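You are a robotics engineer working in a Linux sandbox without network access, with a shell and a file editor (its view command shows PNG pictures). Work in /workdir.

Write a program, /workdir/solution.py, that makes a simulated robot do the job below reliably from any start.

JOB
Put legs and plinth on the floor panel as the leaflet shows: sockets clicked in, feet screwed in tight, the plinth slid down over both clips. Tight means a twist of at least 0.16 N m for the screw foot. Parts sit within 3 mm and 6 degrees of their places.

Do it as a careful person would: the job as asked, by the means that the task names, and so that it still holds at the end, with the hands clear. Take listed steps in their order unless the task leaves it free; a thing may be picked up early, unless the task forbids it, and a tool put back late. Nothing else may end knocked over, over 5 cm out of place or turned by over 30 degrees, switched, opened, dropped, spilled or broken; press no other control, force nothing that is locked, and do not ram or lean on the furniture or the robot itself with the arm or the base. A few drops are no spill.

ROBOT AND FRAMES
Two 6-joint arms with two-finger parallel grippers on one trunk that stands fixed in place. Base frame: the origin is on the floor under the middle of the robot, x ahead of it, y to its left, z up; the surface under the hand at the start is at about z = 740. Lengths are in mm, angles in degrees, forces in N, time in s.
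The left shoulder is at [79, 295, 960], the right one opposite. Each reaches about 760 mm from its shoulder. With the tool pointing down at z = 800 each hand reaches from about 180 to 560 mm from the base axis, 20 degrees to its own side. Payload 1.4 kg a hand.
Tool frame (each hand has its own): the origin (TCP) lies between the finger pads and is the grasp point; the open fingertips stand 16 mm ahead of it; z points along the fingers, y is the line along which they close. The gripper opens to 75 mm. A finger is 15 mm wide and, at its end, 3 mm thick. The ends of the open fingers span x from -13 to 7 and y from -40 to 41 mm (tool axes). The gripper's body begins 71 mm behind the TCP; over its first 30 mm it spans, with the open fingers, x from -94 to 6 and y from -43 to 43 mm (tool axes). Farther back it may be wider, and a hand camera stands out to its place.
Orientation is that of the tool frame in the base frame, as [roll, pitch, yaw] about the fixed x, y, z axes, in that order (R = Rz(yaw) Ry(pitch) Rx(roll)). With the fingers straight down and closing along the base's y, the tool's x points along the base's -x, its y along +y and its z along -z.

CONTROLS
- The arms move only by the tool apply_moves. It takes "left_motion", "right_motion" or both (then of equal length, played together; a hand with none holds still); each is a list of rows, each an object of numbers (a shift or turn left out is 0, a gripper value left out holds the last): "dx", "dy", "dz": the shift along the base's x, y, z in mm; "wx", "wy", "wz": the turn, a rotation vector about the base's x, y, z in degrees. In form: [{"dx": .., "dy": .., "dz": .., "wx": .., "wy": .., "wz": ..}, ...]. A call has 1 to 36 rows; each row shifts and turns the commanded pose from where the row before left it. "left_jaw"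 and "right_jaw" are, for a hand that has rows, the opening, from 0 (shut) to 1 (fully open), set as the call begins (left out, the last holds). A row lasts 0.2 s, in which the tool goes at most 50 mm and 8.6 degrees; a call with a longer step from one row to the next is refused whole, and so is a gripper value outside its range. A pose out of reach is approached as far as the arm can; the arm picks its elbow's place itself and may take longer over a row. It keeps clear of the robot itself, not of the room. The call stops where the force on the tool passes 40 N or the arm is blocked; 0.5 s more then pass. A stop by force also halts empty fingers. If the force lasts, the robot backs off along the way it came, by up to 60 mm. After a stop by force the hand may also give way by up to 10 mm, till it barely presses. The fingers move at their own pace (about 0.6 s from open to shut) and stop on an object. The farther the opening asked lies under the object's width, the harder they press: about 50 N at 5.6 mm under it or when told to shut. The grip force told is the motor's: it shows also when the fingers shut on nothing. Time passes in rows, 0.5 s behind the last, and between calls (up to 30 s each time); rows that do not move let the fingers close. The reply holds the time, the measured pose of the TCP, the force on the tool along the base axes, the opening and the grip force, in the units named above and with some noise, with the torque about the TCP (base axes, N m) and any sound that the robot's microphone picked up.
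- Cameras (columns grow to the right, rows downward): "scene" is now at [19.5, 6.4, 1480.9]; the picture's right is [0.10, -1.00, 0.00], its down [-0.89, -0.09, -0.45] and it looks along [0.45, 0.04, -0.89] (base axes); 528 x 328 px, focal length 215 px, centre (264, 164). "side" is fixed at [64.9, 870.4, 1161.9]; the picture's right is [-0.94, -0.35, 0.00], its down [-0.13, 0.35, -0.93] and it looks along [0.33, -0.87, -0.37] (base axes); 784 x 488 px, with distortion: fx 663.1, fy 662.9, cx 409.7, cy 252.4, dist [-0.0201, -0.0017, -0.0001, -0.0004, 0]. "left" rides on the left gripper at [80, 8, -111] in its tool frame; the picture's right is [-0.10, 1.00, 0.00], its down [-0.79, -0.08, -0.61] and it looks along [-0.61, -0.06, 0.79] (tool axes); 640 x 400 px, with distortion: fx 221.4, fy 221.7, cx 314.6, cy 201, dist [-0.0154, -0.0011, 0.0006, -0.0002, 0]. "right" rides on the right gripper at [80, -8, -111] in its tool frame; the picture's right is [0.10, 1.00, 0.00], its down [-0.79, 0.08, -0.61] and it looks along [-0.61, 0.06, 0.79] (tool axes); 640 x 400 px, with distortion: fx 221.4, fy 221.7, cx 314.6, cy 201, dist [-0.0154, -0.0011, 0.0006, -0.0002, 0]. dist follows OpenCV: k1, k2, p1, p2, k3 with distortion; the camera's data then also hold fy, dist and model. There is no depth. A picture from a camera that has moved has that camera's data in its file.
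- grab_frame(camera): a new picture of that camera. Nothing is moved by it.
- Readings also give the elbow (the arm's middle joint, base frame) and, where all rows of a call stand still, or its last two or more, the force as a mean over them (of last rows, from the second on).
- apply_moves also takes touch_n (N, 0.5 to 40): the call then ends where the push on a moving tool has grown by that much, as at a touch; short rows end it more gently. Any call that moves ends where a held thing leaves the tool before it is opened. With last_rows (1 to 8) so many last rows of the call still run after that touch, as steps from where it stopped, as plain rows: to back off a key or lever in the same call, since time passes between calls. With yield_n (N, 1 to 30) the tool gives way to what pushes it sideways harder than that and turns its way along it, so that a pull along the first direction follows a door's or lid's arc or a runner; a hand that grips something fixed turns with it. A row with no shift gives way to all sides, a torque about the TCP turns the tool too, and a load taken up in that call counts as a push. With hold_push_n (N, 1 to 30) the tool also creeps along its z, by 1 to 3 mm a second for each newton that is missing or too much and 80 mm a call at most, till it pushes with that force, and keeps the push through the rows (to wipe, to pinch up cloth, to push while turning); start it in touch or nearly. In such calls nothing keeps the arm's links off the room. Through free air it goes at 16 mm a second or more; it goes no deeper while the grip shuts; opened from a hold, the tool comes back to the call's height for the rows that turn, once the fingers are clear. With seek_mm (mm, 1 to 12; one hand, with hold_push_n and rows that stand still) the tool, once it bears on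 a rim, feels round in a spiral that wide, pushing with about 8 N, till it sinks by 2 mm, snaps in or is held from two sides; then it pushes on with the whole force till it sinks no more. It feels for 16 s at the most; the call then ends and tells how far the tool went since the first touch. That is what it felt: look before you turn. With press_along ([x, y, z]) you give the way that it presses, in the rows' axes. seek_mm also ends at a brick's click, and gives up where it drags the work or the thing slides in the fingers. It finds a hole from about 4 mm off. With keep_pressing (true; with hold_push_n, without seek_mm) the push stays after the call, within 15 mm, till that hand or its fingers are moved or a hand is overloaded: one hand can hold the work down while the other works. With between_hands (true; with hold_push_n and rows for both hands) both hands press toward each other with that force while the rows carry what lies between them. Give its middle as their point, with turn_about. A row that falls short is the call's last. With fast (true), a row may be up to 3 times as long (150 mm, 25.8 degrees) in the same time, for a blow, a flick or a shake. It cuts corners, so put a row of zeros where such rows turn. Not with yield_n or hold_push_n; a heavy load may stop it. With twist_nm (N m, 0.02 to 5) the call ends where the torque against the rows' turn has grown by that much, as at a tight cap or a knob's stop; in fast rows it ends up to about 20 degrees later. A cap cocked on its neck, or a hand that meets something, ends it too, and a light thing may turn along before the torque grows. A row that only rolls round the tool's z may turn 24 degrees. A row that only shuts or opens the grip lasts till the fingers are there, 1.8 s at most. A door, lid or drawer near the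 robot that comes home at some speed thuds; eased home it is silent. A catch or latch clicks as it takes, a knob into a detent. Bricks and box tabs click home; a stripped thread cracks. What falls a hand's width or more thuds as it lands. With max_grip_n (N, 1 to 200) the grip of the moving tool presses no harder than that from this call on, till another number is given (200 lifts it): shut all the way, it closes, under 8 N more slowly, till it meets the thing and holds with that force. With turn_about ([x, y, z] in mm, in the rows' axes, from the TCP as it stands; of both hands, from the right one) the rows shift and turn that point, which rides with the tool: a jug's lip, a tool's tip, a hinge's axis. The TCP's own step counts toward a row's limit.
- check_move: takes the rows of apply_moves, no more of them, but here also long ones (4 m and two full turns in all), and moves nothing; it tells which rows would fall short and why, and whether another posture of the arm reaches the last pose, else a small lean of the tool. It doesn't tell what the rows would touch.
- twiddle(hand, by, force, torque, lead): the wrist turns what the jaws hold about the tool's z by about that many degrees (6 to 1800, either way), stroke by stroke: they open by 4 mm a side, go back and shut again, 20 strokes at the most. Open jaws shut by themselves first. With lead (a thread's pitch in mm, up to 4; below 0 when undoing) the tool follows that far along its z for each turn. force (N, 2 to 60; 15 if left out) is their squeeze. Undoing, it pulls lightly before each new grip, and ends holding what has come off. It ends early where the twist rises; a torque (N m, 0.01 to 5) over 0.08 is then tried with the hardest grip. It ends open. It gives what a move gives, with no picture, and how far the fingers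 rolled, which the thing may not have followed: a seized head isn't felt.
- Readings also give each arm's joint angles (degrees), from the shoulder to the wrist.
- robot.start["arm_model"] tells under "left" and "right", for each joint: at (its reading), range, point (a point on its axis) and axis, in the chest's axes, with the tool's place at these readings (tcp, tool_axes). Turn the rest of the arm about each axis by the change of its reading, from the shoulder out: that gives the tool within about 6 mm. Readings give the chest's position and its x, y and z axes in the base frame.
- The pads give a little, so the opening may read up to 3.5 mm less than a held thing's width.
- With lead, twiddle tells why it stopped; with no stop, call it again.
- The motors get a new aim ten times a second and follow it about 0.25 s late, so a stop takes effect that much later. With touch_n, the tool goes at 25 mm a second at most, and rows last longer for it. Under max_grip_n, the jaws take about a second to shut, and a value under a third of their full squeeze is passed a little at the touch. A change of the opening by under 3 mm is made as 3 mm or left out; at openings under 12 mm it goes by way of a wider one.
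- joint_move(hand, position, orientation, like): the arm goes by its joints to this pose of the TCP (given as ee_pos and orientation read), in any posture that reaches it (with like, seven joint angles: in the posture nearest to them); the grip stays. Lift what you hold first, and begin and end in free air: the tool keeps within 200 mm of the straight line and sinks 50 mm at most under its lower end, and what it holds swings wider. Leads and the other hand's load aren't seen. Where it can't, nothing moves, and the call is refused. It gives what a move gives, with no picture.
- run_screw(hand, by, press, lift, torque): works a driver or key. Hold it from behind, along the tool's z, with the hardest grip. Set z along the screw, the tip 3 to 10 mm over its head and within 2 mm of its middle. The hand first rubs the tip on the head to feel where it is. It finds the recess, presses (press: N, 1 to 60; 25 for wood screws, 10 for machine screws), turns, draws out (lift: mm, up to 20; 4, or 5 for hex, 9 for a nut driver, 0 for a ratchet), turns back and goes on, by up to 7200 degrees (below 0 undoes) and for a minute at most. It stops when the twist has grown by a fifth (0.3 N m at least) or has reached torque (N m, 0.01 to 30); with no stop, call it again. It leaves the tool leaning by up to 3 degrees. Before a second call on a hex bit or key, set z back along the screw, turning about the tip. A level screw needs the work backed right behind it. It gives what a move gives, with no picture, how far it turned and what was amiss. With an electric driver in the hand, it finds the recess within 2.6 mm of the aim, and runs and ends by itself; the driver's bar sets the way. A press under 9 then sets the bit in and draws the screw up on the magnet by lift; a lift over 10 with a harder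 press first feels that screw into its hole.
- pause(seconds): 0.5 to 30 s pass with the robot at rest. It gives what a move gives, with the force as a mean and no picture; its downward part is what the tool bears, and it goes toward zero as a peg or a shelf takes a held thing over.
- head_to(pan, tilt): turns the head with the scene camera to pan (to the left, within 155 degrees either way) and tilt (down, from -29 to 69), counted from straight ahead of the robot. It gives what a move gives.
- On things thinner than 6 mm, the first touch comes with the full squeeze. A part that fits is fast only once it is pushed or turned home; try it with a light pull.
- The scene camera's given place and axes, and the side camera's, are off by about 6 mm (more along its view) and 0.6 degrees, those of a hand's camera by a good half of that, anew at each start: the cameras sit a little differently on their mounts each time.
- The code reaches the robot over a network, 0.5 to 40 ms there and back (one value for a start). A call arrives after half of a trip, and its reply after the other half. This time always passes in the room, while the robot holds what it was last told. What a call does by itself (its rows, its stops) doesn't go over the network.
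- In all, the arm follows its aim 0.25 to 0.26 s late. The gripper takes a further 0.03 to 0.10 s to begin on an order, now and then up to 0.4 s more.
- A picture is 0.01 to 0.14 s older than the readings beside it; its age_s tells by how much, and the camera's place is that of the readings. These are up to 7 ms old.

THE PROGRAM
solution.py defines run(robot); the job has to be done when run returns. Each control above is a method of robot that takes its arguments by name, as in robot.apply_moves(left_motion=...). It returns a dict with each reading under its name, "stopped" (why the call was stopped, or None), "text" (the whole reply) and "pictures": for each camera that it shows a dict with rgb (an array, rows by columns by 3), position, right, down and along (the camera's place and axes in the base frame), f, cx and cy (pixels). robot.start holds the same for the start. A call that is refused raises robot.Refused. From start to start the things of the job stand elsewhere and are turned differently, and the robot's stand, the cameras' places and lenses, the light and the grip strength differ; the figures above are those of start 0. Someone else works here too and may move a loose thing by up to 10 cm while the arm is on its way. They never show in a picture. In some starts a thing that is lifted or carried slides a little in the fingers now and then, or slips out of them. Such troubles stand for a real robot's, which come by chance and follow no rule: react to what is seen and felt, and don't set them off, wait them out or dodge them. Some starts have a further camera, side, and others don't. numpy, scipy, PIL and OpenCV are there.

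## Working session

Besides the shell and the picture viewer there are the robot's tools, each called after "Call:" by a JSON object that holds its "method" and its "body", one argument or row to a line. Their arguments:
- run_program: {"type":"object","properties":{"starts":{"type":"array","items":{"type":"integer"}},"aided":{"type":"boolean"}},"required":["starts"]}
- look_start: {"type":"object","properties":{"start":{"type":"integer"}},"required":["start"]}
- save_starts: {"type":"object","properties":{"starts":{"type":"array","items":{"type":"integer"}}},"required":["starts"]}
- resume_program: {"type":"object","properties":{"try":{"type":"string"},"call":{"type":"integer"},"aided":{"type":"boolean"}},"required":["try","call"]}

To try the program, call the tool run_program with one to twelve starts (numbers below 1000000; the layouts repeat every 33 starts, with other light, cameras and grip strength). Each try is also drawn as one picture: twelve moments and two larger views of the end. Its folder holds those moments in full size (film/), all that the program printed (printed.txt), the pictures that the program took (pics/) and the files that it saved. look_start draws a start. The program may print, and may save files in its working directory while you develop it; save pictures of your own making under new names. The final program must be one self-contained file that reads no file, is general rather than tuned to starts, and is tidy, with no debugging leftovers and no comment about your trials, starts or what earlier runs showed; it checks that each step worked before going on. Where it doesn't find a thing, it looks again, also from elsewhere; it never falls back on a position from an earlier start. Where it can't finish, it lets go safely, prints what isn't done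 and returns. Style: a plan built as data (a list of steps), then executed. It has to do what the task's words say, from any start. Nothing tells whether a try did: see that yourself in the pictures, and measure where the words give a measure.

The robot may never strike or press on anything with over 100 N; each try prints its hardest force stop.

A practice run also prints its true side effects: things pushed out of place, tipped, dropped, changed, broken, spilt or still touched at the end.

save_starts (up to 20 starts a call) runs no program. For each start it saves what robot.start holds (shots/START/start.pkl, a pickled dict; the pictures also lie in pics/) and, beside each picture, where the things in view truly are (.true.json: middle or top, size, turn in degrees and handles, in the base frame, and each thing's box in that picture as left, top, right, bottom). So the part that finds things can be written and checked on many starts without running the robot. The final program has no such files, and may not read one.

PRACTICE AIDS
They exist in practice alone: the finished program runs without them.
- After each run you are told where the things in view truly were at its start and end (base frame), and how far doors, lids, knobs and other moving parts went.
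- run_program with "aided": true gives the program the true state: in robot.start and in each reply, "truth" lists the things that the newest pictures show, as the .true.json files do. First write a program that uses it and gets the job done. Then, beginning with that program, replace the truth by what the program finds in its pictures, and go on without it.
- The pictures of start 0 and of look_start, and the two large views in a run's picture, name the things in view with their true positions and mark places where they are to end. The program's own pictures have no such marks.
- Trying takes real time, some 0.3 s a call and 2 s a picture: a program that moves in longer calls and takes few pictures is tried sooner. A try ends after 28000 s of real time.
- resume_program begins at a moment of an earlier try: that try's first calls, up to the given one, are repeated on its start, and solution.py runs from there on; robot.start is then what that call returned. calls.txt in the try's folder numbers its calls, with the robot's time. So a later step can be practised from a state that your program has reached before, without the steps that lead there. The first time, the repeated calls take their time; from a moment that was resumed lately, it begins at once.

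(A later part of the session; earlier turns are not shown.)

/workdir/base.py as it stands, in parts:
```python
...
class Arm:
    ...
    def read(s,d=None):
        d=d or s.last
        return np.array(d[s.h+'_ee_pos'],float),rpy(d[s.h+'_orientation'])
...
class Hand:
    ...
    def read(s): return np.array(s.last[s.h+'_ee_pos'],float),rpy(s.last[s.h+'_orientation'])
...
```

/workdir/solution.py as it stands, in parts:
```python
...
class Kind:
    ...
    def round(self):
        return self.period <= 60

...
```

```bash
cd /workdir; cat src/25_kinematics.py src/50_calibration.py
```

```text
# ---------------------------------------------------------------- the arms' build

JOINT_LOW = np.array([-148, -88, 18, -88, 2, -118.0])
JOINT_HIGH = np.array([173, 118, 175, 88, 178, 118.0])
UPPER_ARM, FOREARM, WRIST_LINK = 264, (245, 60), 74
STIFFNESS = np.array([80, 80, 80, 10, 10, 10.0])  # N m per radian
WRIST_IN_TOOL = np.array([-44, 0, -166.25])
DOWN = pose(rotation=(0, 180, 0))

FINGER_TIP = np.r_[box((-4, 6), (0, 3), (16,)), box((-25, 6), (0, 8), (-10,))]
FINGER = np.r_[box((-4, 6), (0, 3), (16,)), box((-46, 6), (0, 19), (-35,)), box((-50, 6), (0, 26), (-50, -62))]
FINGER_BACK = np.r_[box((-46,), (0, 19), (-35,)), box((-94, -46), (0, 26), (-50, -66))]
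PALM = box((-94, 8), (-45, 45), (-105, -68))
WRIST = box((-84, -4), (-40, 40), (-140, -105))
CAMERA, CAMERA_STALK = np.array([80.0, 0, -111]), box((0, 97), (-24, 24), (-135, -94))


def pointing(yaw=0.0, pitch=0.0, roll=0.0):
    """Turn of a tool that points down, then leans sideways by roll and toward its yaw by pitch."""
    return yawed(yaw) @ pose(rotation=(0, -pitch, 0)) @ pose(rotation=(roll, 0, 0)) @ DOWN


def both_fingers(points, opening):
    one = points + (0, opening / 2, 0)
    return [one, one * (1, -1, 1)]


@functools.cache
def hand_shape(opening):
    return Shape([*both_fingers(FINGER, opening), *both_fingers(FINGER_BACK, opening), PALM, WRIST], spacing=50)


def link_poses(side, joints):
    """For joint readings (n x 6): the tool's poses, and the places of shoulder, elbow and both wrist joints."""
    q = np.atleast_2d(joints)
    azimuth = np.radians(-side * q[:, 0])
    outward = np.c_[np.cos(azimuth), np.sin(azimuth), np.zeros(len(q))]

    def link(out, up, lean):
        cos, sin = np.cos(np.radians(lean))[:, None], np.sin(np.radians(lean))[:, None]
        return outward * (out * cos + up * sin) + UP * (up * cos - out * sin)

    lean = q[:, 1:4].sum(1) - 180
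    shoulder = (60, 300 * side, 960) + 20 * outward
    elbow = shoulder + link(0, UPPER_ARM, q[:, 1])
    knuckle = elbow + link(*FOREARM, q[:, 1] + q[:, 2] - 90)
    wrist = knuckle + link(0, -WRIST_LINK, lean)
    angles = np.c_[-side * q[:, 0], lean, side * (q[:, 4] - 90)]
    axes = Rotation.from_euler("ZYX", angles, True) * Rotation.from_rotvec(np.outer(side * q[:, 5], UP), True)
    tool = np.tile(np.eye(4), (len(q), 1, 1))
    tool[:, :3, :3] = axes.as_matrix() @ DOWN[:3, :3]
    tool[:, :3, 3] = wrist - tool[:, :3, :3] @ WRIST_IN_TOOL
    return tool, np.stack([shoulder, elbow, knuckle, wrist], 1)


def read_pose(side, joints):
    """The tool's pose as the robot reckons it from the joint readings."""
    tool = link_poses(side, joints)[0]
    return tool if np.ndim(joints) == 2 else tool[0]


def read_joints(side, tool):
    """The inverse of read_pose. Out of reach, the elbow's angle comes out under its limit."""
    x, y, z = np.moveaxis(tool[..., :3, 3] + tool[..., :3, :3] @ WRIST_IN_TOOL - (60, 300 * side, 960), -1, 0)
    azimuth = np.arctan2(y, x)
    axes = tool[..., :3, :3] @ DOWN[:3, :3]
    cos, sin = np.cos(azimuth)[..., None], np.sin(azimuth)[..., None]
    out, across = cos * axes[..., 0, :] + sin * axes[..., 1, :], cos * axes[..., 1, :] - sin * axes[..., 0, :]
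    lean = np.arctan2(out[..., 2], axes[..., 2, 2])
    roll, spin = np.arcsin(np.clip(-across[..., 2], -1, 1)), np.arctan2(across[..., 0], across[..., 1])
    x, z = np.hypot(x, y) - 20 + WRIST_LINK * np.sin(lean), z + WRIST_LINK * np.cos(lean)
    span, forearm = np.hypot(x, z), np.hypot(*FOREARM)

    def corner(a, b, opposite):
        return np.arccos(np.clip((a ** 2 + b ** 2 - opposite ** 2) / (2 * a * b), -1, 1))

    shoulder = np.pi / 2 - np.arctan2(z, x) - corner(span, UPPER_ARM, forearm)
    elbow = np.pi - corner(UPPER_ARM, forearm, span) + math.atan2(FOREARM[1], FOREARM[0])
    elbow -= np.maximum(span - UPPER_ARM - forearm, 0) / 100
    return np.degrees(np.stack([-side * azimuth, shoulder, elbow, lean + np.pi - shoulder - elbow,
                                np.pi / 2 + side * roll, side * spin], -1))


def joint_room(joints):
    """Degrees left to the nearest joint limit."""
    return np.minimum(joints - JOINT_LOW, JOINT_HIGH - joints).min(-1)


def within_limits(joints):
    """Readings that the joints can take and that leave the tool about where these would put it."""
    short = np.maximum(JOINT_LOW[2] - joints[..., 2:3], 0)
    joints = joints + short * (0, 0, 1, -1, 0, 0) + np.minimum(short, 4) / 2 * (0, -1, 0, 1, 0, 0)
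    return np.clip(joints, JOINT_LOW - 0.5, JOINT_HIGH + 0.5)


class Build:
    """One arm as it truly is. Its errors: joint zeros (6), the camera's place and turn (6),
    the base's lean and place (5), and how much more than usual four joints give under weight."""

    SPREAD = np.array([1, 1, 1, 3, 3, 3, 4, 4, 4, 0.5, 0.5, 0.5, 1, 1, 10, 10, 10, 0.03, 0.06, 0.2, 0.2])
    USUAL_GIVE = np.array([0.05, 0.12, 0.33, 0.25])

    def __init__(self, side, stated_mount, errors=np.zeros(len(SPREAD))):
        self.side, self.stated_mount, self.errors = side, stated_mount, errors
        self.mount = nudged(stated_mount, errors[6:12])
        foot = np.array([60, 300 * side, 900.0])
        self.stand = pose(foot + errors[14:17], (*errors[12:14], 0)) @ pose(-foot)

    def with_errors(self, errors):
        return Build(self.side, self.stated_mount, errors)

    def offsets(self, joints):
        """What the joints' true angles have over their readings."""
        _, shoulder, elbow, pitch, roll, _ = np.radians(np.moveaxis(joints, -1, 0))
        lean = shoulder + elbow + pitch
        at_wrist = np.sin(lean) * (0.97 + 0.63 * np.sin(roll))
        at_elbow = at_wrist + 5.1 * np.sin(shoulder + elbow - 0.24)
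        torques = np.stack([at_elbow + 8.5 * np.sin(shoulder), at_elbow, at_wrist,
                            -0.63 * np.cos(roll) * np.cos(lean)], -1)
        result = np.zeros_like(joints) + self.errors[:6]
        result[..., 1:5] += torques * (self.USUAL_GIVE + self.errors[17:]) + 0.12 * np.tanh(torques / 0.08)
        return result

    def tool(self, joints):
        return self.stand @ read_pose(self.side, joints + self.offsets(joints))

    def camera(self, joints):
        return self.tool(joints) @ self.mount

    def joints(self, tool):
        true = read_joints(self.side, inverse(self.stand) @ tool)
        return true - self.offsets(true - self.offsets(true - self.errors[:6]))

    def links(self, joints):
        tool, places = link_poses(self.side, joints + self.offsets(joints))
        return self.stand @ tool, carry(self.stand, places)

    def strain(self, joints, point, force, torque=(0, 0, 0)):
        """By how much the joints' aims must lead for the tool to exert a force (at a point) and a torque."""
        tool = self.tool(joints)
        moment = np.cross(point - tool[:3, 3], force) / 1000 + torque
        steps = np.array([step_to(tool, moved) for moved in self.tool(joints + 0.1 * np.eye(6))]) / 0.1
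        return np.degrees((np.degrees(steps[:, :3]) @ force / 1000 + steps[:, 3:] @ moment) / STIFFNESS)
# ---------------------------------------------------------------- the panel as a yardstick


def outline_of(*corners):
    """Points along the sides of a rectangle, and the directions that lead out of it there."""
    a, b = np.array(corners, float), np.roll(corners, 1, axis=0)
    points = np.concatenate([a + (b - a) * share for share in np.linspace(0.05, 0.95, 9)])
    return points, np.tile(unit((a + b) / 2 - a.mean(0)), (9, 1))


PANEL_OUTLINE = outline_of((149.5, 149.5, 0), (-149.5, 149.5, 0), (-149.5, -149.5, 0), (149.5, -149.5, 0))
LEAFLET_OUTLINE = outline_of((0, 215, 0), (0, -215, 0), (165, -215, 262), (165, 215, 262))
PANEL_MARKS = np.r_[HOLES, PANEL_OUTLINE[0].reshape(9, 4, 3)[::2].reshape(-1, 3)]


def brightness(view, points):
    """Logarithm of the blue value, in which the white panel stands out most from wood."""
    pixels = view.project(points)
    return np.where(view.inside(pixels), np.log(sample(view.image, pixels)[..., 2] + 5), np.nan)


def outline_score(view, places, outline=PANEL_OUTLINE):
    """For many poses of a white board: how much paler the picture is just inside the outline than outside."""
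    border, outward = outline
    outside = brightness(view, carry(places, border + 20 * outward))
    score = 0
    for inset in (4, 14):
        contrast = brightness(view, carry(places, border - inset * outward)) - outside
        score = score + np.nan_to_num(np.clip(contrast, -0.1, 0.2)).mean(-1) / 0.4
    return score


def level_poses(xs, ys, z, yaws):
    spots = box(xs, ys, (z,))
    return np.concatenate([shifted(np.tile(yawed(yaw), (len(spots), 1, 1)), spots) for yaw in yaws])


def hole_score(view, places):
    """For one or many panel poses: how dark the picture is where they have the holes."""
    around = brightness(view, carry(places, (HOLES[:, None] + ring(11, 0, 6)).reshape(-1, 3)))
    around = np.sort(around.reshape(*around.shape[:-1], len(HOLES), 6))[..., 1]
    return np.nan_to_num(np.clip(around - brightness(view, carry(places, HOLES)), 0, 0.4)).mean(-1) / 0.4


def find_panel(view):
    """The panel's pose in the head camera's picture, but for quarter turns."""
    places = level_poses(range(260, 700, 10), range(-260, 270, 10), PANEL_Z, range(-45, 45, 5))
    scores = outline_score(view, places)
    fits = [fit_edges(PANEL, places[k], [view], (10, 10, 0.1, 0.1, 0.1, 5), (3, 3, 2)) for k in np.argsort(-scores)[:5]]
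    best = max(fits, key=lambda fit: fit.support)
    return best.place if scores.max() > 0.45 and best.support > 0.25 else None


def find_leaflet(view, panel):
    """The pose of the leaflet, which stands behind the panel, in the head camera's picture."""
    x, y, _ = panel[:3, 3]
    places = level_poses(x + np.arange(190, 500, 8), y + np.arange(-260, 261, 8), TABLE_Z, range(-30, 31, 3))
    scores = outline_score(view, places, LEAFLET_OUTLINE)
    return places[scores.argmax()] if scores.max() > 0.3 else None


def see_panel(shape, panel, views, others):
    """The panel's pose as pictures have it, or as it was if they show too little. None: it isn't about there."""
    def fitted(spread, tries):
        return locate(shape, panel, views, doubt((3 * spread, 3 * spread, 2, 0.4, 0.4, spread)), others, tries)

    fit = fitted(1, 12)
    if fit.support <= 0.55:
        fit = max(fit, fitted(3, 40), key=lambda fit: fit.support)
    if fit.support > 0.42 and fit.seen > 20:
        return fit.place
    return panel if fit.seen < 200 else None


class Calibration:
    """Finds both arms' errors, and the panel's place, from hand pictures of the panel."""

    def __init__(self, arms, panel):
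        self.arms, self.first_panel, self.sightings = arms, panel, []
        self.spread = np.r_[Build.SPREAD, Build.SPREAD, 8, 8, 2]
        self.values = np.zeros(len(self.spread))
        self.covariance = np.diag(self.spread ** 2)
        self.random = np.random.default_rng(0)

    def unpack(self, values):
        x, y, yaw = values[-3:]
        builds = {arm: arm.build.with_errors(errors) for arm, errors in zip(self.arms, np.split(values[:-3], 2))}
        return builds, nudged(self.first_panel, np.array([x, y, 0, 0, 0, yaw]))

    @property
    def panel(self):
        return self.unpack(self.values)[1]

    def sight(self, view):
        """Fit the panel in a hand picture, from wherever the errors not yet known may have put it."""
        draws = map(self.unpack, self.random.multivariate_normal(self.values, self.covariance, 60))
        steps = [step_to(self.panel, view.camera @ inverse(builds[view.arm].camera(view.joints)) @ panel)
                 for builds, panel in draws]
        covariance = 2 * np.cov(np.transpose(steps)) + np.diag([3, 3, 3, 0.5, 0.5, 0.5]) ** 2
        options = []
        for quarter in map(yawed, range(0, 360, 360 if self.sightings else 90)):
            starts = scatter_search(lambda places: outline_score(view, places) + hole_score(view, places),
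                                    self.panel @ quarter, covariance, 800)
            for start in starts[::2]:
                fit = fit_edges(PANEL, start, [view], (20, 6), (6, 4, 3, 2, 2, 2))
                options.append((fit.support + hole_score(view, fit.place), len(options), fit, quarter))
        merit, _, fit, quarter = max(options)
        if fit.support < 0.5 or fit.seen < 80 or merit < (0.9 if self.sightings else 1.3):
            return None
        self.first_panel = self.first_panel @ quarter
        return fit

    def add(self, view):
        fit = self.sight(view)
        if fit:
            spread = np.linalg.inv(fit.information + 1e-3 * np.eye(6)) + np.diag([0.3] * 3 + [0.08] * 3) ** 2
            self.sightings.append((view, view.camera, fit.place, np.linalg.cholesky(np.linalg.inv(spread)).T))
            self.solve()
        return fit

    def misfit(self, values):
        builds, panel = self.unpack(values)
        misses = [weight @ step_to(place, camera @ inverse(builds[view.arm].camera(view.joints)) @ panel)
                  for view, camera, place, weight in self.sightings]
        return np.concatenate([*misses, values / self.spread])

    def solve(self):
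        result = least_squares(self.misfit, self.values, loss="cauchy", f_scale=3, x_scale=self.spread, max_nfev=8)
        self.values, self.covariance = result.x, np.linalg.inv(result.jac.T @ result.jac)
        for arm, build in self.unpack(self.values)[0].items():
            arm.build = build
```

```bash
cd /workdir; cp -r src src_old/v59; cat > final.sh <<'E'
#!/bin/bash
cd /workdir; python3 - <<'P'
import glob
open('solution.py','w').write('\n\n\n'.join(open(f).read().strip('\n') for f in sorted(glob.glob('src/*.py')))+'\n')
P
python3 -m py_compile solution.py
E
chmod +x final.sh; ./final.sh; cp solution.py src_old/final_v59.py; wc solution.py; grep -nE "open\(|pickle|truth|import os|start [0-9]|TODO|debug|trial" solution.py; python3 -c "
import importlib.util,time;t=time.time()
s=importlib.util.spec_from_file_location('solution','solution.py');m=importlib.util.module_from_spec(s);import sys;sys.modules['solution']=m;s.loader.exec_module(m);print('loads',round(time.time()-t,1),callable(m.run))"; for s in 105 110 127 102 119 112 115; do grep "pull #.* True" runs/058_start$s/log.txt | sed 's/.* T//' | tr '\n' ' '; echo; done
```

```text
  2689  15818 128725 solution.py
loads 0.5 True
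0.68 (62s) 0.47 (49s) 0.58 (50s) 0.61 (63s) 
0.45 (55s) 0.59 (77s) 0.50 (49s) 0.49 (52s) 
0.62 (68s) 0.60 (63s) 0.63 (55s) 0.47 (50s) 
0.69 (90s) 0.54 (52s) 0.53 (65s) 0.72 (67s) 
0.60 (58s) 0.66 (47s) 0.43 (45s) 0.58 (48s) 
0.78 (50s) 0.62 (31s) 0.53 (58s) 0.45 (43s) 
0.81 (68s) 0.60 (68s) 0.73 (56s) 0.67 (41s) 
```

Call:
{"method": "run_program", "body": {
  "starts": [207,208,213,220,227,202,221],
  "aided": false
}}

```text
start 207: the program ran to its end; ended at 1340 s after 580 calls; force stops 0; side effects: plinth base on the floor; plinth socket0 on the floor; plinth leg0 on the floor; plinth leg1 on the floor; plinth socket2 on the floor; plinth leg2 on the floor; picture: runs/059_start207/film.png
truly, at the start (base frame, mm): floor panel middle [510.0, 50.0, 749.0], turned -90.0 degrees; leg tube middle [394.0, 438.0, 794.0], turned -90.0 degrees; plinth clip middle [760.0, -170.0, 747.0], turned 6.0 degrees; leg tube middle [474.0, 272.0, 795.0], turned -90.0 degrees; plinth clip middle [670.0, -266.0, 753.0], turned -17.0 degrees; leg tube middle [536.0, 184.0, 774.0], turned 180.0 degrees; leg tube middle [674.0, 309.0, 785.0], turned 65.0 degrees; short plinth middle [510.0, -353.0, 799.0], turned 0.0 degrees; leg socket middle [498.0, 448.0, 767.0], turned -176.0 degrees; leg socket middle [606.0, 458.0, 768.0], turned 76.0 degrees; leg socket middle [445.0, 358.0, 768.0], turned -90.0 degrees; leg socket middle [575.0, 358.0, 768.0], turned -90.0 degrees; screw foot middle [412.0, -145.0, 770.0], turned 7.0 degrees; screw foot middle [585.0, -244.0, 770.0], turned -151.0 degrees; screw foot middle [505.0, -173.0, 771.0], turned -90.0 degrees; screw foot middle [497.0, -288.0, 770.0], turned 172.0 degrees
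truly, at the end (base frame, mm): floor panel middle [261.0, -63.0, 86.0], turned -17.0 degrees; leg tube middle [-223.0, -668.0, 17.0], turned -132.0 degrees; plinth clip middle [760.0, -170.0, 747.0], turned 6.0 degrees; leg tube middle [318.0, -322.0, 17.0], turned -119.0 degrees; plinth clip middle [669.0, -266.0, 753.0], turned -17.0 degrees; leg tube middle [1070.0, -248.0, 17.0], turned 156.0 degrees; leg tube middle [711.0, 155.0, 17.0], turned -61.0 degrees; short plinth middle [510.0, -354.0, 799.0], turned 0.0 degrees; leg socket middle [321.0, -165.0, 25.0], turned 163.0 degrees; leg socket middle [143.0, -112.0, 122.0], turned 163.0 degrees; leg socket middle [315.0, 115.0, 18.0], turned -129.0 degrees; leg socket middle [189.0, 61.0, 111.0], turned 163.0 degrees; screw foot middle [138.0, -132.0, 67.0], turned 22.0 degrees; screw foot middle [585.0, -244.0, 770.0], turned -151.0 degrees; screw foot middle [504.0, -174.0, 771.0], turned -90.0 degrees; screw foot middle [496.0, -288.0, 770.0], turned 172.0 degrees
put in tube 3: the floor panel isn't where it was
make room for socket 1: the socket didn't stay where it was set down
find the panel and the parts: the floor panel wasn't found again
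find the panel and the parts: the floor panel wasn't found again
find the panel and the parts: the floor panel wasn't found again
find the panel and the parts: the floor panel wasn't found again
find the panel and the parts: the floor panel wasn't found again
find the panel and the parts: the floor panel wasn't found again
find the panel and the parts: the floor panel wasn't found again
Not done: socket 1, tube 1, tube 2, tube 3, tube 4, clip 1, clip 2, the plinth, foot 1, foot 2, foot 3, foot 4.

start 208: the program ran to its end; ended at 2290 s after 1099 calls; force stops 0; side effects: none; picture: runs/059_start208/film.png
truly, at the start (base frame, mm): floor panel middle [538.0, 44.0, 749.0], turned -178.0 degrees; leg tube middle [365.0, 355.0, 794.0], turned 114.0 degrees; plinth clip middle [723.0, -172.0, 747.0], turned -145.0 degrees; leg tube middle [452.0, 243.0, 794.0], turned 165.0 degrees; plinth clip middle [619.0, -243.0, 756.0], turned -31.0 degrees; leg tube middle [564.0, 320.0, 794.0], turned -171.0 degrees; leg tube middle [708.0, 263.0, 785.0], turned 129.0 degrees; short plinth middle [510.0, -353.0, 799.0], turned 0.0 degrees; leg socket middle [448.0, 492.0, 763.0], turned 46.0 degrees; leg socket middle [672.0, 455.0, 763.0], turned -131.0 degrees; leg socket middle [495.0, 383.0, 767.0], turned 21.0 degrees; leg socket middle [684.0, 348.0, 758.0], turned -15.0 degrees; screw foot middle [418.0, -173.0, 771.0], turned -90.0 degrees; screw foot middle [411.0, -291.0, 770.0], turned 164.0 degrees; screw foot middle [505.0, -173.0, 771.0], turned -90.0 degrees; screw foot middle [505.0, -260.0, 771.0], turned -90.0 degrees
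truly, at the end (base frame, mm): floor panel middle [397.0, 55.0, 749.0], turned -180.0 degrees; leg tube middle [293.0, -26.0, 809.0], turned 58.0 degrees; plinth clip middle [293.0, -34.0, 791.0], turned 0.0 degrees; leg tube middle [503.0, -24.0, 809.0], turned 118.0 degrees; plinth clip middle [503.0, -32.0, 791.0], turned 0.0 degrees; leg tube middle [501.0, 156.0, 809.0], turned 179.0 degrees; leg tube middle [292.0, 154.0, 809.0], turned 60.0 degrees; short plinth middle [397.0, -66.0, 808.0], turned 1.0 degrees; leg socket middle [291.0, 154.0, 766.0], turned 0.0 degrees; leg socket middle [501.0, 156.0, 766.0], turned -180.0 degrees; leg socket middle [293.0, -26.0, 766.0], turned -180.0 degrees; leg socket middle [503.0, -24.0, 766.0], turned -180.0 degrees; screw foot middle [293.0, 154.0, 847.0], turned -19.0 degrees; screw foot middle [503.0, -24.0, 847.0], turned -153.0 degrees; screw foot middle [501.0, 156.0, 847.0], turned -52.0 degrees; screw foot middle [293.0, -26.0, 847.0], turned -34.0 degrees
put in clip 1: the right arm can't reach that far
put in clip 1: the right arm can't reach that far
put in clip 1: the right arm can't reach that far
put in clip 1: clip 1 doesn't sit as it should
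All parts are in place.

start 213: the program ran to its end; ended at 1662 s after 775 calls; force stops 0; side effects: none; picture: runs/059_start213/film.png
truly, at the start (base frame, mm): floor panel middle [450.0, -9.0, 749.0], turned -92.0 degrees; leg tube middle [255.0, 514.0, 757.0], turned 3.0 degrees; plinth clip middle [492.0, -237.0, 756.0], turned 90.0 degrees; leg tube middle [376.0, 223.0, 795.0], turned -87.0 degrees; plinth clip middle [541.0, -315.0, 756.0], turned 158.0 degrees; leg tube middle [551.0, 301.0, 794.0], turned 69.0 degrees; leg tube middle [583.0, 202.0, 785.0], turned -19.0 degrees; short plinth middle [482.0, -440.0, 799.0], turned 157.0 degrees; leg socket middle [372.0, 398.0, 768.0], turned -83.0 degrees; leg socket middle [545.0, 402.0, 763.0], turned -116.0 degrees; leg socket middle [351.0, 274.0, 767.0], turned -79.0 degrees; leg socket middle [472.0, 314.0, 768.0], turned -87.0 degrees; screw foot middle [310.0, -235.0, 771.0], turned -90.0 degrees; screw foot middle [310.0, -322.0, 771.0], turned -90.0 degrees; screw foot middle [397.0, -235.0, 771.0], turned -90.0 degrees; screw foot middle [397.0, -322.0, 771.0], turned -90.0 degrees
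truly, at the end (base frame, mm): floor panel middle [413.0, -6.0, 749.0], turned -93.0 degrees; leg tube middle [308.0, -105.0, 810.0], turned -153.0 degrees; plinth clip middle [506.0, 95.0, 791.0], turned 93.0 degrees; leg tube middle [498.0, 95.0, 809.0], turned -93.0 degrees; plinth clip middle [496.0, -115.0, 791.0], turned 90.0 degrees; leg tube middle [488.0, -115.0, 809.0], turned 27.0 degrees; leg tube middle [319.0, 104.0, 809.0], turned -33.0 degrees; short plinth middle [386.0, -8.0, 770.0], turned 87.0 degrees; leg socket middle [308.0, -106.0, 767.0], turned -93.0 degrees; leg socket middle [498.0, 95.0, 766.0], turned -93.0 degrees; leg socket middle [318.0, 104.0, 766.0], turned 87.0 degrees; leg socket middle [488.0, -115.0, 766.0], turned 87.0 degrees; screw foot middle [310.0, -235.0, 771.0], turned -90.0 degrees; screw foot middle [310.0, -322.0, 771.0], turned -90.0 degrees; screw foot middle [397.0, -235.0, 771.0], turned -90.0 degrees; screw foot middle [397.0, -322.0, 771.0], turned -90.0 degrees
put in the plinth: the right arm was stopped: stopped in row 10 (right hand): the held thing left the tool; the commanded pose is now the measured one
put in the plinth: no way was found to bring a plinth to its place
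put in the plinth: no way was found to bring a plinth to its place
put in the plinth: no way was found to bring a plinth to its place
put in the plinth: no way was found to bring a plinth to its place
put in the plinth: no way was found to bring a plinth to its place
put in the plinth: no way was found to bring a plinth to its place
Not done: the plinth, foot 1, foot 2, foot 3, foot 4.

start 220: the program ran to its end; ended at 1533 s after 729 calls; force stops 0; side effects: none; picture: runs/059_start220/film.png
truly, at the start (base frame, mm): floor panel middle [384.0, -18.0, 749.0], turned -90.0 degrees; leg tube middle [266.0, 349.0, 794.0], turned 73.0 degrees; plinth clip middle [585.0, -265.0, 747.0], turned -4.0 degrees; leg tube middle [545.0, 309.0, 794.0], turned -5.0 degrees; plinth clip middle [500.0, -310.0, 756.0], turned 90.0 degrees; leg tube middle [456.0, 184.0, 794.0], turned 88.0 degrees; leg tube middle [600.0, 259.0, 785.0], turned -52.0 degrees; short plinth middle [410.0, -403.0, 799.0], turned 0.0 degrees; leg socket middle [277.0, 428.0, 763.0], turned 94.0 degrees; leg socket middle [475.0, 395.0, 768.0], turned -90.0 degrees; leg socket middle [359.0, 331.0, 768.0], turned -151.0 degrees; leg socket middle [475.0, 308.0, 768.0], turned -90.0 degrees; screw foot middle [318.0, -223.0, 771.0], turned -90.0 degrees; screw foot middle [318.0, -310.0, 771.0], turned -90.0 degrees; screw foot middle [405.0, -223.0, 771.0], turned -90.0 degrees; screw foot middle [418.0, -342.0, 770.0], turned 0.0 degrees
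truly, at the end (base frame, mm): floor panel middle [384.0, -18.0, 749.0], turned -90.0 degrees; leg tube middle [285.0, 88.0, 810.0], turned -29.0 degrees; plinth clip middle [471.0, -123.0, 791.0], turned 89.0 degrees; leg tube middle [463.0, -123.0, 809.0], turned -32.0 degrees; plinth clip middle [472.0, 87.0, 791.0], turned 90.0 degrees; leg tube middle [464.0, 87.0, 809.0], turned 87.0 degrees; leg tube middle [283.0, -122.0, 809.0], turned -92.0 degrees; short plinth middle [505.0, -18.0, 808.0], turned 89.0 degrees; leg socket middle [284.0, 88.0, 767.0], turned -90.0 degrees; leg socket middle [463.0, -123.0, 766.0], turned 90.0 degrees; leg socket middle [283.0, -122.0, 766.0], turned 90.0 degrees; leg socket middle [464.0, 87.0, 766.0], turned -90.0 degrees; screw foot middle [285.0, 88.0, 848.0], turned -71.0 degrees; screw foot middle [463.0, -123.0, 847.0], turned -74.0 degrees; screw foot middle [283.0, -121.0, 847.0], turned 10.0 degrees; screw foot middle [464.0, 87.0, 847.0], turned 22.0 degrees
put in clip 2: something is in the fingers' way
All parts are in place.

start 227: the program ran to its end; ended at 1416 s after 701 calls; force stops 0; side effects: none; picture: runs/059_start227/film.png
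truly, at the start (base frame, mm): floor panel middle [400.0, 43.0, 749.0], turned -93.0 degrees; leg tube middle [214.0, 284.0, 794.0], turned 60.0 degrees; plinth clip middle [450.0, -175.0, 756.0], turned 90.0 degrees; leg tube middle [384.0, 355.0, 794.0], turned -36.0 degrees; plinth clip middle [521.0, -245.0, 753.0], turned -58.0 degrees; leg tube middle [402.0, 184.0, 774.0], turned -2.0 degrees; leg tube middle [443.0, 327.0, 794.0], turned -124.0 degrees; short plinth middle [360.0, -353.0, 799.0], turned 0.0 degrees; leg socket middle [229.0, 409.0, 767.0], turned -8.0 degrees; leg socket middle [425.0, 445.0, 768.0], turned -90.0 degrees; leg socket middle [316.0, 352.0, 768.0], turned 8.0 degrees; leg socket middle [522.0, 377.0, 758.0], turned -3.0 degrees; screw foot middle [268.0, -173.0, 771.0], turned -90.0 degrees; screw foot middle [293.0, -275.0, 770.0], turned 9.0 degrees; screw foot middle [355.0, -173.0, 771.0], turned -90.0 degrees; screw foot middle [388.0, -274.0, 770.0], turned 59.0 degrees
truly, at the end (base frame, mm): floor panel middle [399.0, 43.0, 749.0], turned -93.0 degrees; leg tube middle [305.0, 154.0, 810.0], turned 146.0 degrees; plinth clip middle [493.0, 143.0, 791.0], turned 87.0 degrees; leg tube middle [473.0, -66.0, 809.0], turned -95.0 degrees; plinth clip middle [480.0, -66.0, 791.0], turned 87.0 degrees; leg tube middle [294.0, -55.0, 810.0], turned -34.0 degrees; leg tube middle [485.0, 144.0, 809.0], turned -155.0 degrees; short plinth middle [519.0, 35.0, 808.0], turned 87.0 degrees; leg socket middle [473.0, -66.0, 766.0], turned 87.0 degrees; leg socket middle [294.0, -55.0, 767.0], turned -93.0 degrees; leg socket middle [485.0, 144.0, 766.0], turned 87.0 degrees; leg socket middle [305.0, 154.0, 767.0], turned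 -93.0 degrees; screw foot middle [485.0, 144.0, 847.0], turned -43.0 degrees; screw foot middle [295.0, -55.0, 848.0], turned 45.0 degrees; screw foot middle [473.0, -66.0, 847.0], turned -77.0 degrees; screw foot middle [305.0, 154.0, 848.0], turned 110.0 degrees
All parts are in place.

start 202: the program ran to its end; ended at 1454 s after 731 calls; force stops 0; side effects: none; picture: runs/059_start202/film.png
truly, at the start (base frame, mm): floor panel middle [410.0, 0.0, 749.0], turned -90.0 degrees; leg tube middle [285.0, 199.0, 794.0], turned 123.0 degrees; plinth clip middle [505.0, -220.0, 756.0], turned -114.0 degrees; leg tube middle [344.0, 199.0, 794.0], turned 16.0 degrees; plinth clip middle [556.0, -342.0, 756.0], turned -58.0 degrees; leg tube middle [429.0, 195.0, 794.0], turned 57.0 degrees; leg tube middle [653.0, 170.0, 757.0], turned 93.0 degrees; short plinth middle [438.0, -500.0, 752.0], turned 2.0 degrees; leg socket middle [379.0, 422.0, 767.0], turned -144.0 degrees; leg socket middle [522.0, 394.0, 768.0], turned -97.0 degrees; leg socket middle [348.0, 313.0, 768.0], turned -91.0 degrees; leg socket middle [457.0, 299.0, 768.0], turned -63.0 degrees; screw foot middle [364.0, -210.0, 770.0], turned 17.0 degrees; screw foot middle [318.0, -310.0, 771.0], turned -90.0 degrees; screw foot middle [479.0, -292.0, 770.0], turned -90.0 degrees; screw foot middle [405.0, -310.0, 771.0], turned -90.0 degrees
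truly, at the end (base frame, mm): floor panel middle [410.0, 0.0, 749.0], turned -90.0 degrees; leg tube middle [310.0, 105.0, 809.0], turned 148.0 degrees; plinth clip middle [497.0, -105.0, 791.0], turned 90.0 degrees; leg tube middle [489.0, -105.0, 809.0], turned -32.0 degrees; plinth clip middle [497.0, 105.0, 791.0], turned 90.0 degrees; leg tube middle [490.0, 105.0, 809.0], turned 28.0 degrees; leg tube middle [310.0, -103.0, 810.0], turned -31.0 degrees; short plinth middle [529.0, 0.0, 808.0], turned 90.0 degrees; leg socket middle [310.0, -104.0, 767.0], turned 90.0 degrees; leg socket middle [489.0, -105.0, 766.0], turned 90.0 degrees; leg socket middle [490.0, 105.0, 766.0], turned -90.0 degrees; leg socket middle [310.0, 105.0, 766.0], turned -90.0 degrees; screw foot middle [310.0, 105.0, 847.0], turned 53.0 degrees; screw foot middle [310.0, -103.0, 848.0], turned -54.0 degrees; screw foot middle [490.0, 105.0, 847.0], turned -40.0 degrees; screw foot middle [490.0, -105.0, 847.0], turned -70.0 degrees
All parts are in place.

start 221: the program ran to its end; ended at 1613 s after 781 calls; force stops 0; side effects: none; picture: runs/059_start221/film.png
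truly, at the start (base frame, mm): floor panel middle [427.0, 48.0, 749.0], turned -7.0 degrees; leg tube middle [321.0, 431.0, 794.0], turned 78.0 degrees; plinth clip middle [671.0, -181.0, 747.0], turned -106.0 degrees; leg tube middle [390.0, 282.0, 794.0], turned -74.0 degrees; plinth clip middle [537.0, -215.0, 756.0], turned 158.0 degrees; leg tube middle [522.0, 325.0, 794.0], turned -121.0 degrees; leg tube middle [605.0, 279.0, 794.0], turned -21.0 degrees; short plinth middle [458.0, -381.0, 799.0], turned 156.0 degrees; leg socket middle [424.0, 489.0, 765.0], turned 88.0 degrees; leg socket middle [583.0, 456.0, 767.0], turned 176.0 degrees; leg socket middle [395.0, 358.0, 768.0], turned -90.0 degrees; leg socket middle [616.0, 355.0, 763.0], turned 124.0 degrees; screw foot middle [368.0, -173.0, 771.0], turned -90.0 degrees; screw foot middle [368.0, -260.0, 771.0], turned -90.0 degrees; screw foot middle [455.0, -173.0, 771.0], turned -90.0 degrees; screw foot middle [455.0, -260.0, 771.0], turned -90.0 degrees
truly, at the end (base frame, mm): floor panel middle [427.0, 48.0, 749.0], turned -7.0 degrees; leg tube middle [333.0, 140.0, 809.0], turned -9.0 degrees; plinth clip middle [541.0, 122.0, 791.0], turned 176.0 degrees; leg tube middle [541.0, 114.0, 809.0], turned -69.0 degrees; plinth clip middle [333.0, 148.0, 791.0], turned 177.0 degrees; leg tube middle [310.0, -38.0, 809.0], turned 173.0 degrees; leg tube middle [518.0, -65.0, 809.0], turned -67.0 degrees; short plinth middle [441.0, 168.0, 808.0], turned 173.0 degrees; leg socket middle [333.0, 140.0, 766.0], turned -7.0 degrees; leg socket middle [518.0, -65.0, 766.0], turned -7.0 degrees; leg socket middle [310.0, -39.0, 766.0], turned 173.0 degrees; leg socket middle [541.0, 114.0,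 766.0], turned 173.0 degrees; screw foot middle [541.0, 114.0, 847.0], turned -80.0 degrees; screw foot middle [310.0, -38.0, 847.0], turned -76.0 degrees; screw foot middle [517.0, -65.0, 847.0], turned -96.0 degrees; screw foot middle [332.0, 139.0, 847.0], turned -15.0 degrees
put in clip 2: the clip isn't where it was
All parts are in place.
```

```bash
cd /workdir; ls runs/059_start207 runs/059_start207/film; ls runs/059_start207/pics | grep -c png; ls runs/059_start207/pics | grep png | tr '\n' ' ' | cut -c1-2500; cat runs/059_start207/printed.txt | head -20
```

```text
runs/059_start207:
calls.txt
film
film.png
pics
printed.txt
solution.py

runs/059_start207/film:
00_0s.png
01_35s.png
02_67s.png
03_118s.png
04_234s.png
05_299s.png
06_431s.png
07_545s.png
08_748s.png
09_1032s.png
10_1150s.png
11_1340s.png
184
000_left.png 000_right.png 000_scene.png 000_side.png 005_scene.png 007_left.png 010_left.png 013_left.png 016_left.png 018_left.png 021_left.png 024_left.png 026_left.png 029_left.png 031_left.png 033_left.png 036_left.png 038_left.png 040_left.png 044_right.png 047_right.png 049_right.png 052_right.png 055_right.png 057_right.png 060_right.png 062_right.png 065_right.png 067_right.png 069_right.png 072_right.png 074_right.png 076_right.png 080_left.png 083_left.png 085_left.png 088_left.png 092_right.png 094_right.png 097_right.png 099_right.png 103_left.png 109_left.png 112_left.png 114_left.png 122_left.png 129_left.png 135_left.png 138_right.png 165_left.png 168_left.png 170_left.png 173_right.png 176_right.png 178_right.png 180_right.png 182_right.png 184_right.png 186_right.png 189_right.png 191_right.png 194_left.png 196_left.png 198_left.png 200_left.png 203_left.png 205_left.png 208_left.png 215_left.png 217_left.png 219_left.png 227_left.png 233_left.png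 238_left.png 241_left.png 247_left.png 249_left.png 257_left.png 261_right.png 267_right.png 269_right.png 271_right.png 276_right.png 282_right.png 287_right.png 290_left.png 297_left.png 299_left.png 308_left.png 310_left.png 318_left.png 320_left.png 322_left.png 334_left.png 341_left.png 346_left.png 348_left.png 355_left.png 357_left.png 359_left.png 367_left.png 374_left.png 376_left.png 378_left.png 384_left.png 386_left.png 388_left.png 392_left.png 399_left.png 401_left.png 409_left.png 411_left.png 413_left.png 435_left.png 440_left.png 447_left.png 449_left.png 451_left.png 453_left.png 457_right.png 459_right.png 461_right.png 463_right.png 465_right.png 467_right.png 469_right.png 471_right.png 473_right.png 476_left.png 478_left.png 480_left.png 483_left.png 485_left.png 487_left.png 489_left.png 498_left.png 500_left.png 509_left.png 511_left.png 518_left.png 520_left.png 529_left.png 531_left.png 533_left.png 535_left.png 538_right.png 540_right.png 542_right.png 545_left.png 547_left.png 550_left.png 553_right.png 555_right.png 557_right.png 560_left.png 562_left.png 564_left.png 567_right.png 570_right.png 572_right.png 575_left.png 577_left.png 579_left.png 582_right.png 584_right.png 586_right.png 590_left.png 592_left.png 594_left.png 597_right.png 599_right.png 601_right.png 604_left.png 606_left.png 608_left.png 611_right.png 614_right.png 616_right.png 619_left.png 621_left.png 623_left.png 626_right.png 628_right.png 630_right.png 
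put in tube 3: the floor panel isn't where it was
make room for socket 1: the socket didn't stay where it was set down
find the panel and the parts: the floor panel wasn't found again
find the panel and the parts: the floor panel wasn't found again
find the panel and the parts: the floor panel wasn't found again
find the panel and the parts: the floor panel wasn't found again
find the panel and the parts: the floor panel wasn't found again
find the panel and the parts: the floor panel wasn't found again
find the panel and the parts: the floor panel wasn't found again
Not done: socket 1, tube 1, tube 2, tube 3, tube 4, clip 1, clip 2, the plinth, foot 1, foot 2, foot 3, foot 4.
```

View /workdir/runs/059_start207/film.png

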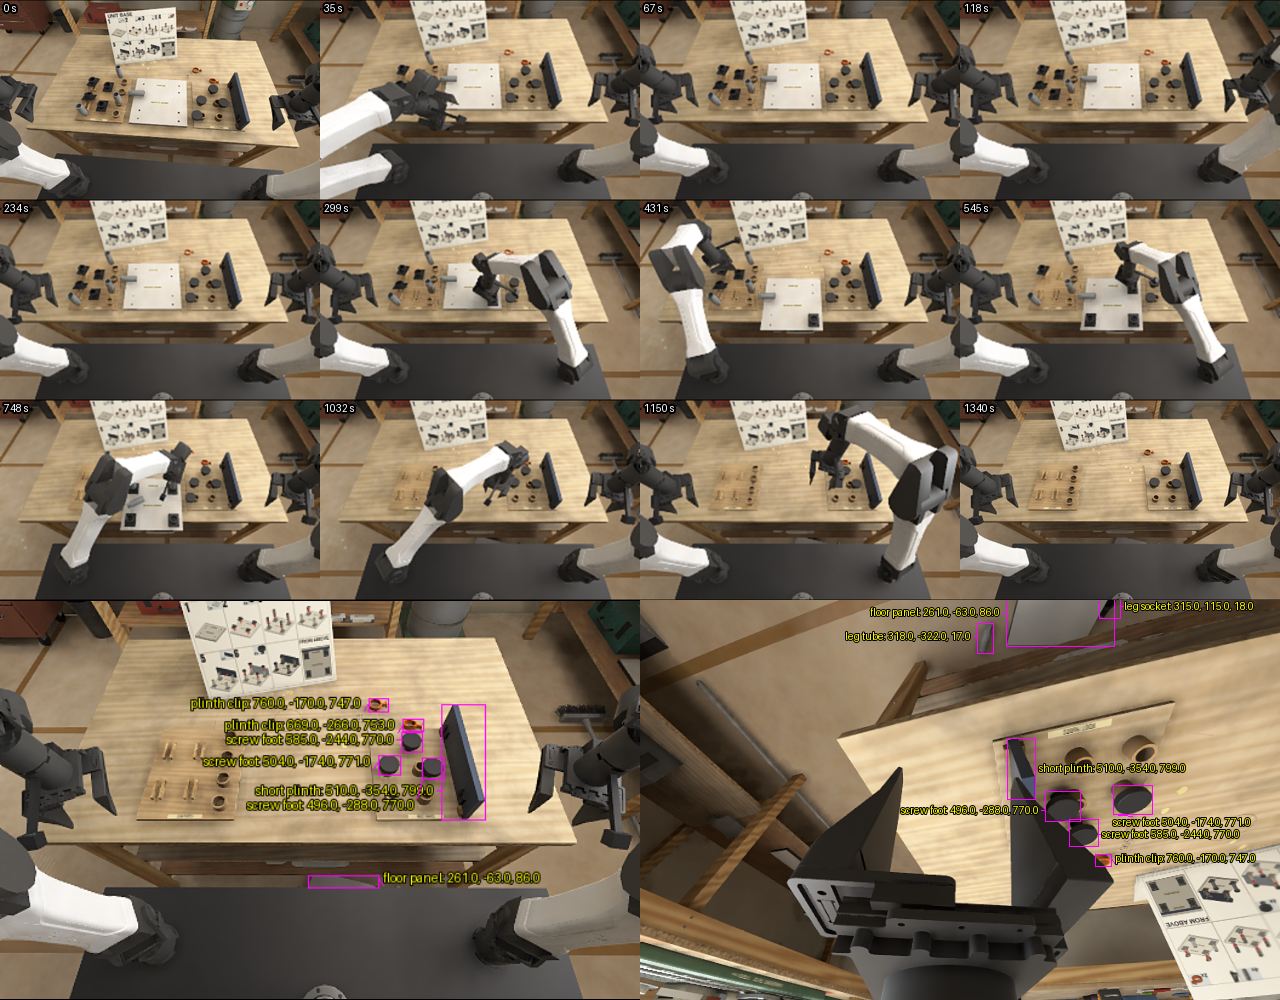

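View /workdir/runs/059_start213/film.png

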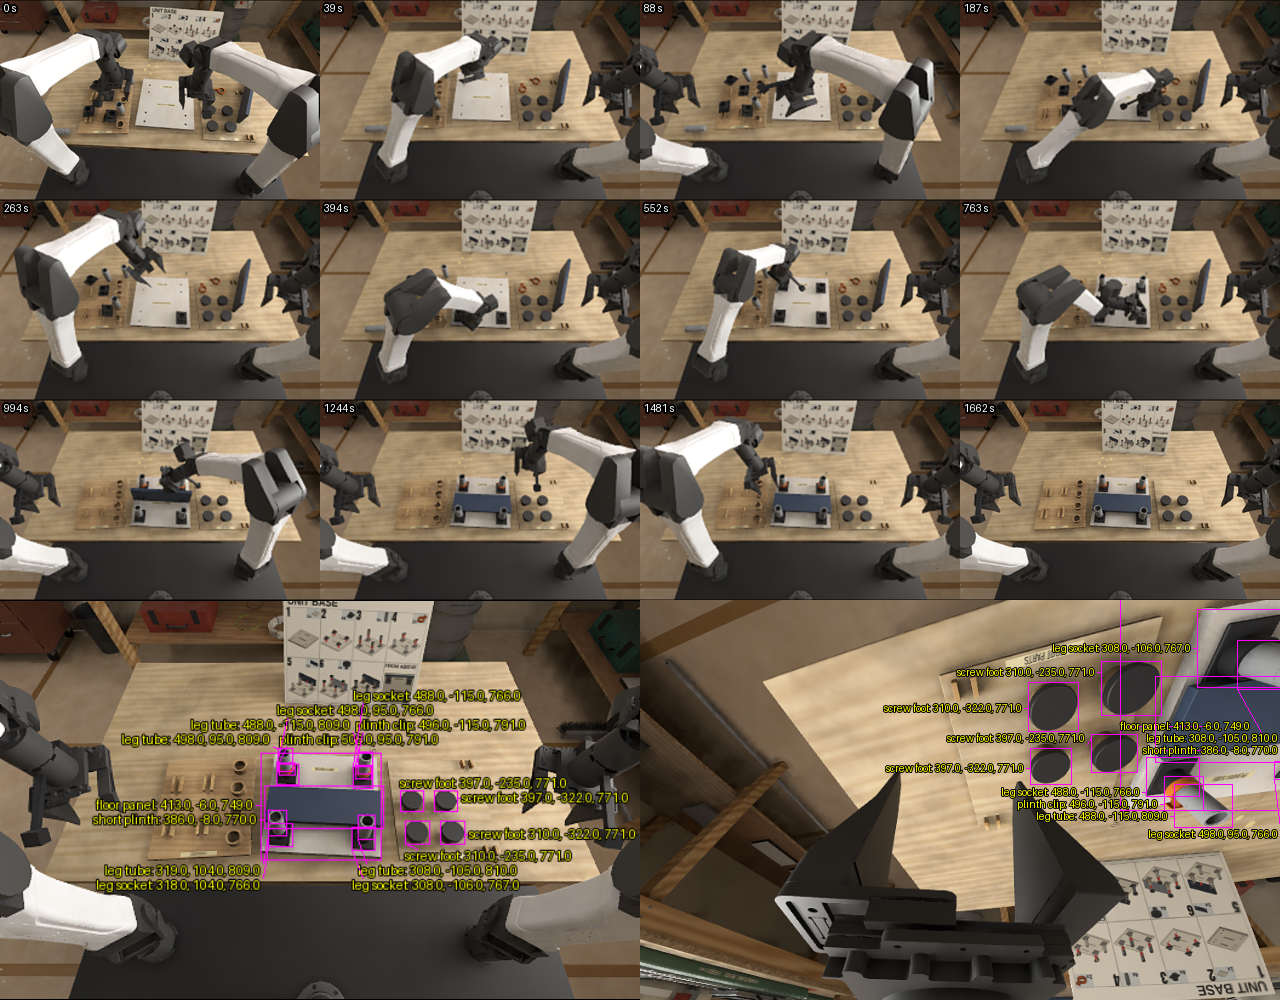

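```bash
cd /workdir; cat mos.py; python3 - <<'E'
import cv2,numpy as np
ns='334_left 346_left 357_left 374_left 378_left 386_left 392_left 401_left 411_left 413_left 435_left 440_left 447_left 451_left 457_right 461_right'.split()
ims=[]
for n in ns:
    im=cv2.imread(f'runs/059_start207/pics/{n}.png')[::-1,::-1]; im=cv2.resize(im,(400,250)).copy(); cv2.putText(im,n,(3,14),0,.5,(0,255,255),1); ims.append(im)
cv2.imwrite('/tmp/a.png',np.concatenate([np.concatenate(ims[i:i+4],1) for i in range(0,16,4)]))
E
grep -n grab runs/059_start207/calls.txt | awk '{print $1,$2}' | cut -d: -f2 | sed -n '84,112p' | tr '\n' ';'
```

```text
import sys,cv2,numpy as np,glob
def mos(files,cols=3,scale=1,crop=None,out='v/a.png'):
    ims=[]
    for f in files:
        i=cv2.imread(f) if isinstance(f,str) else f
        if isinstance(f,str):
            if 'left' in f or 'right' in f: i=i[::-1,::-1]
            if crop: i=i[crop[1]:crop[3],crop[0]:crop[2]]
        i=cv2.resize(i,None,fx=scale,fy=scale,interpolation=cv2.INTER_CUBIC)
        if isinstance(f,str): cv2.putText(i,f.split('/')[-1][:-4],(3,14),0,.5,(0,0,255),1)
        ims.append(i)
    H=max(i.shape[0] for i in ims);W=max(i.shape[1] for i in ims);rows=-(-len(ims)//cols);M=np.zeros((H*rows,W*cols,3),np.uint8)
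    for k,i in enumerate(ims):M[k//cols*H:k//cols*H+i.shape[0],k%cols*W:k%cols*W+i.shape[1]]=i
    cv2.imwrite(out,M)
if __name__=='__main__':
    run=sys.argv[1];ids=sys.argv[2].split(',');cols=int(sys.argv[3]);sc=float(sys.argv[4]);crop=list(map(int,sys.argv[5].split(','))) if len(sys.argv)>5 and sys.argv[5]!='-' else None
    mos([glob.glob(f'runs/{run}/pics/{int(i):03d}_*.png')[0] for i in ids],cols,sc,crop,sys.argv[6] if len(sys.argv)>6 else 'v/a.png')
263 584.5;272 594.8;274 601.0;281 610.6;283 616.1;285 619.1;296 649.2;303 655.7;308 660.9;310 666.2;316 675.1;318 681.6;320 684.2;328 706.3;334 713.4;336 718.1;338 722.5;344 731.3;346 738.9;348 741.8;352 745.8;358 752.9;360 759.0;368 769.5;370 776.4;372 780.4;392 845.3;397 854.0;404 863.0;
```

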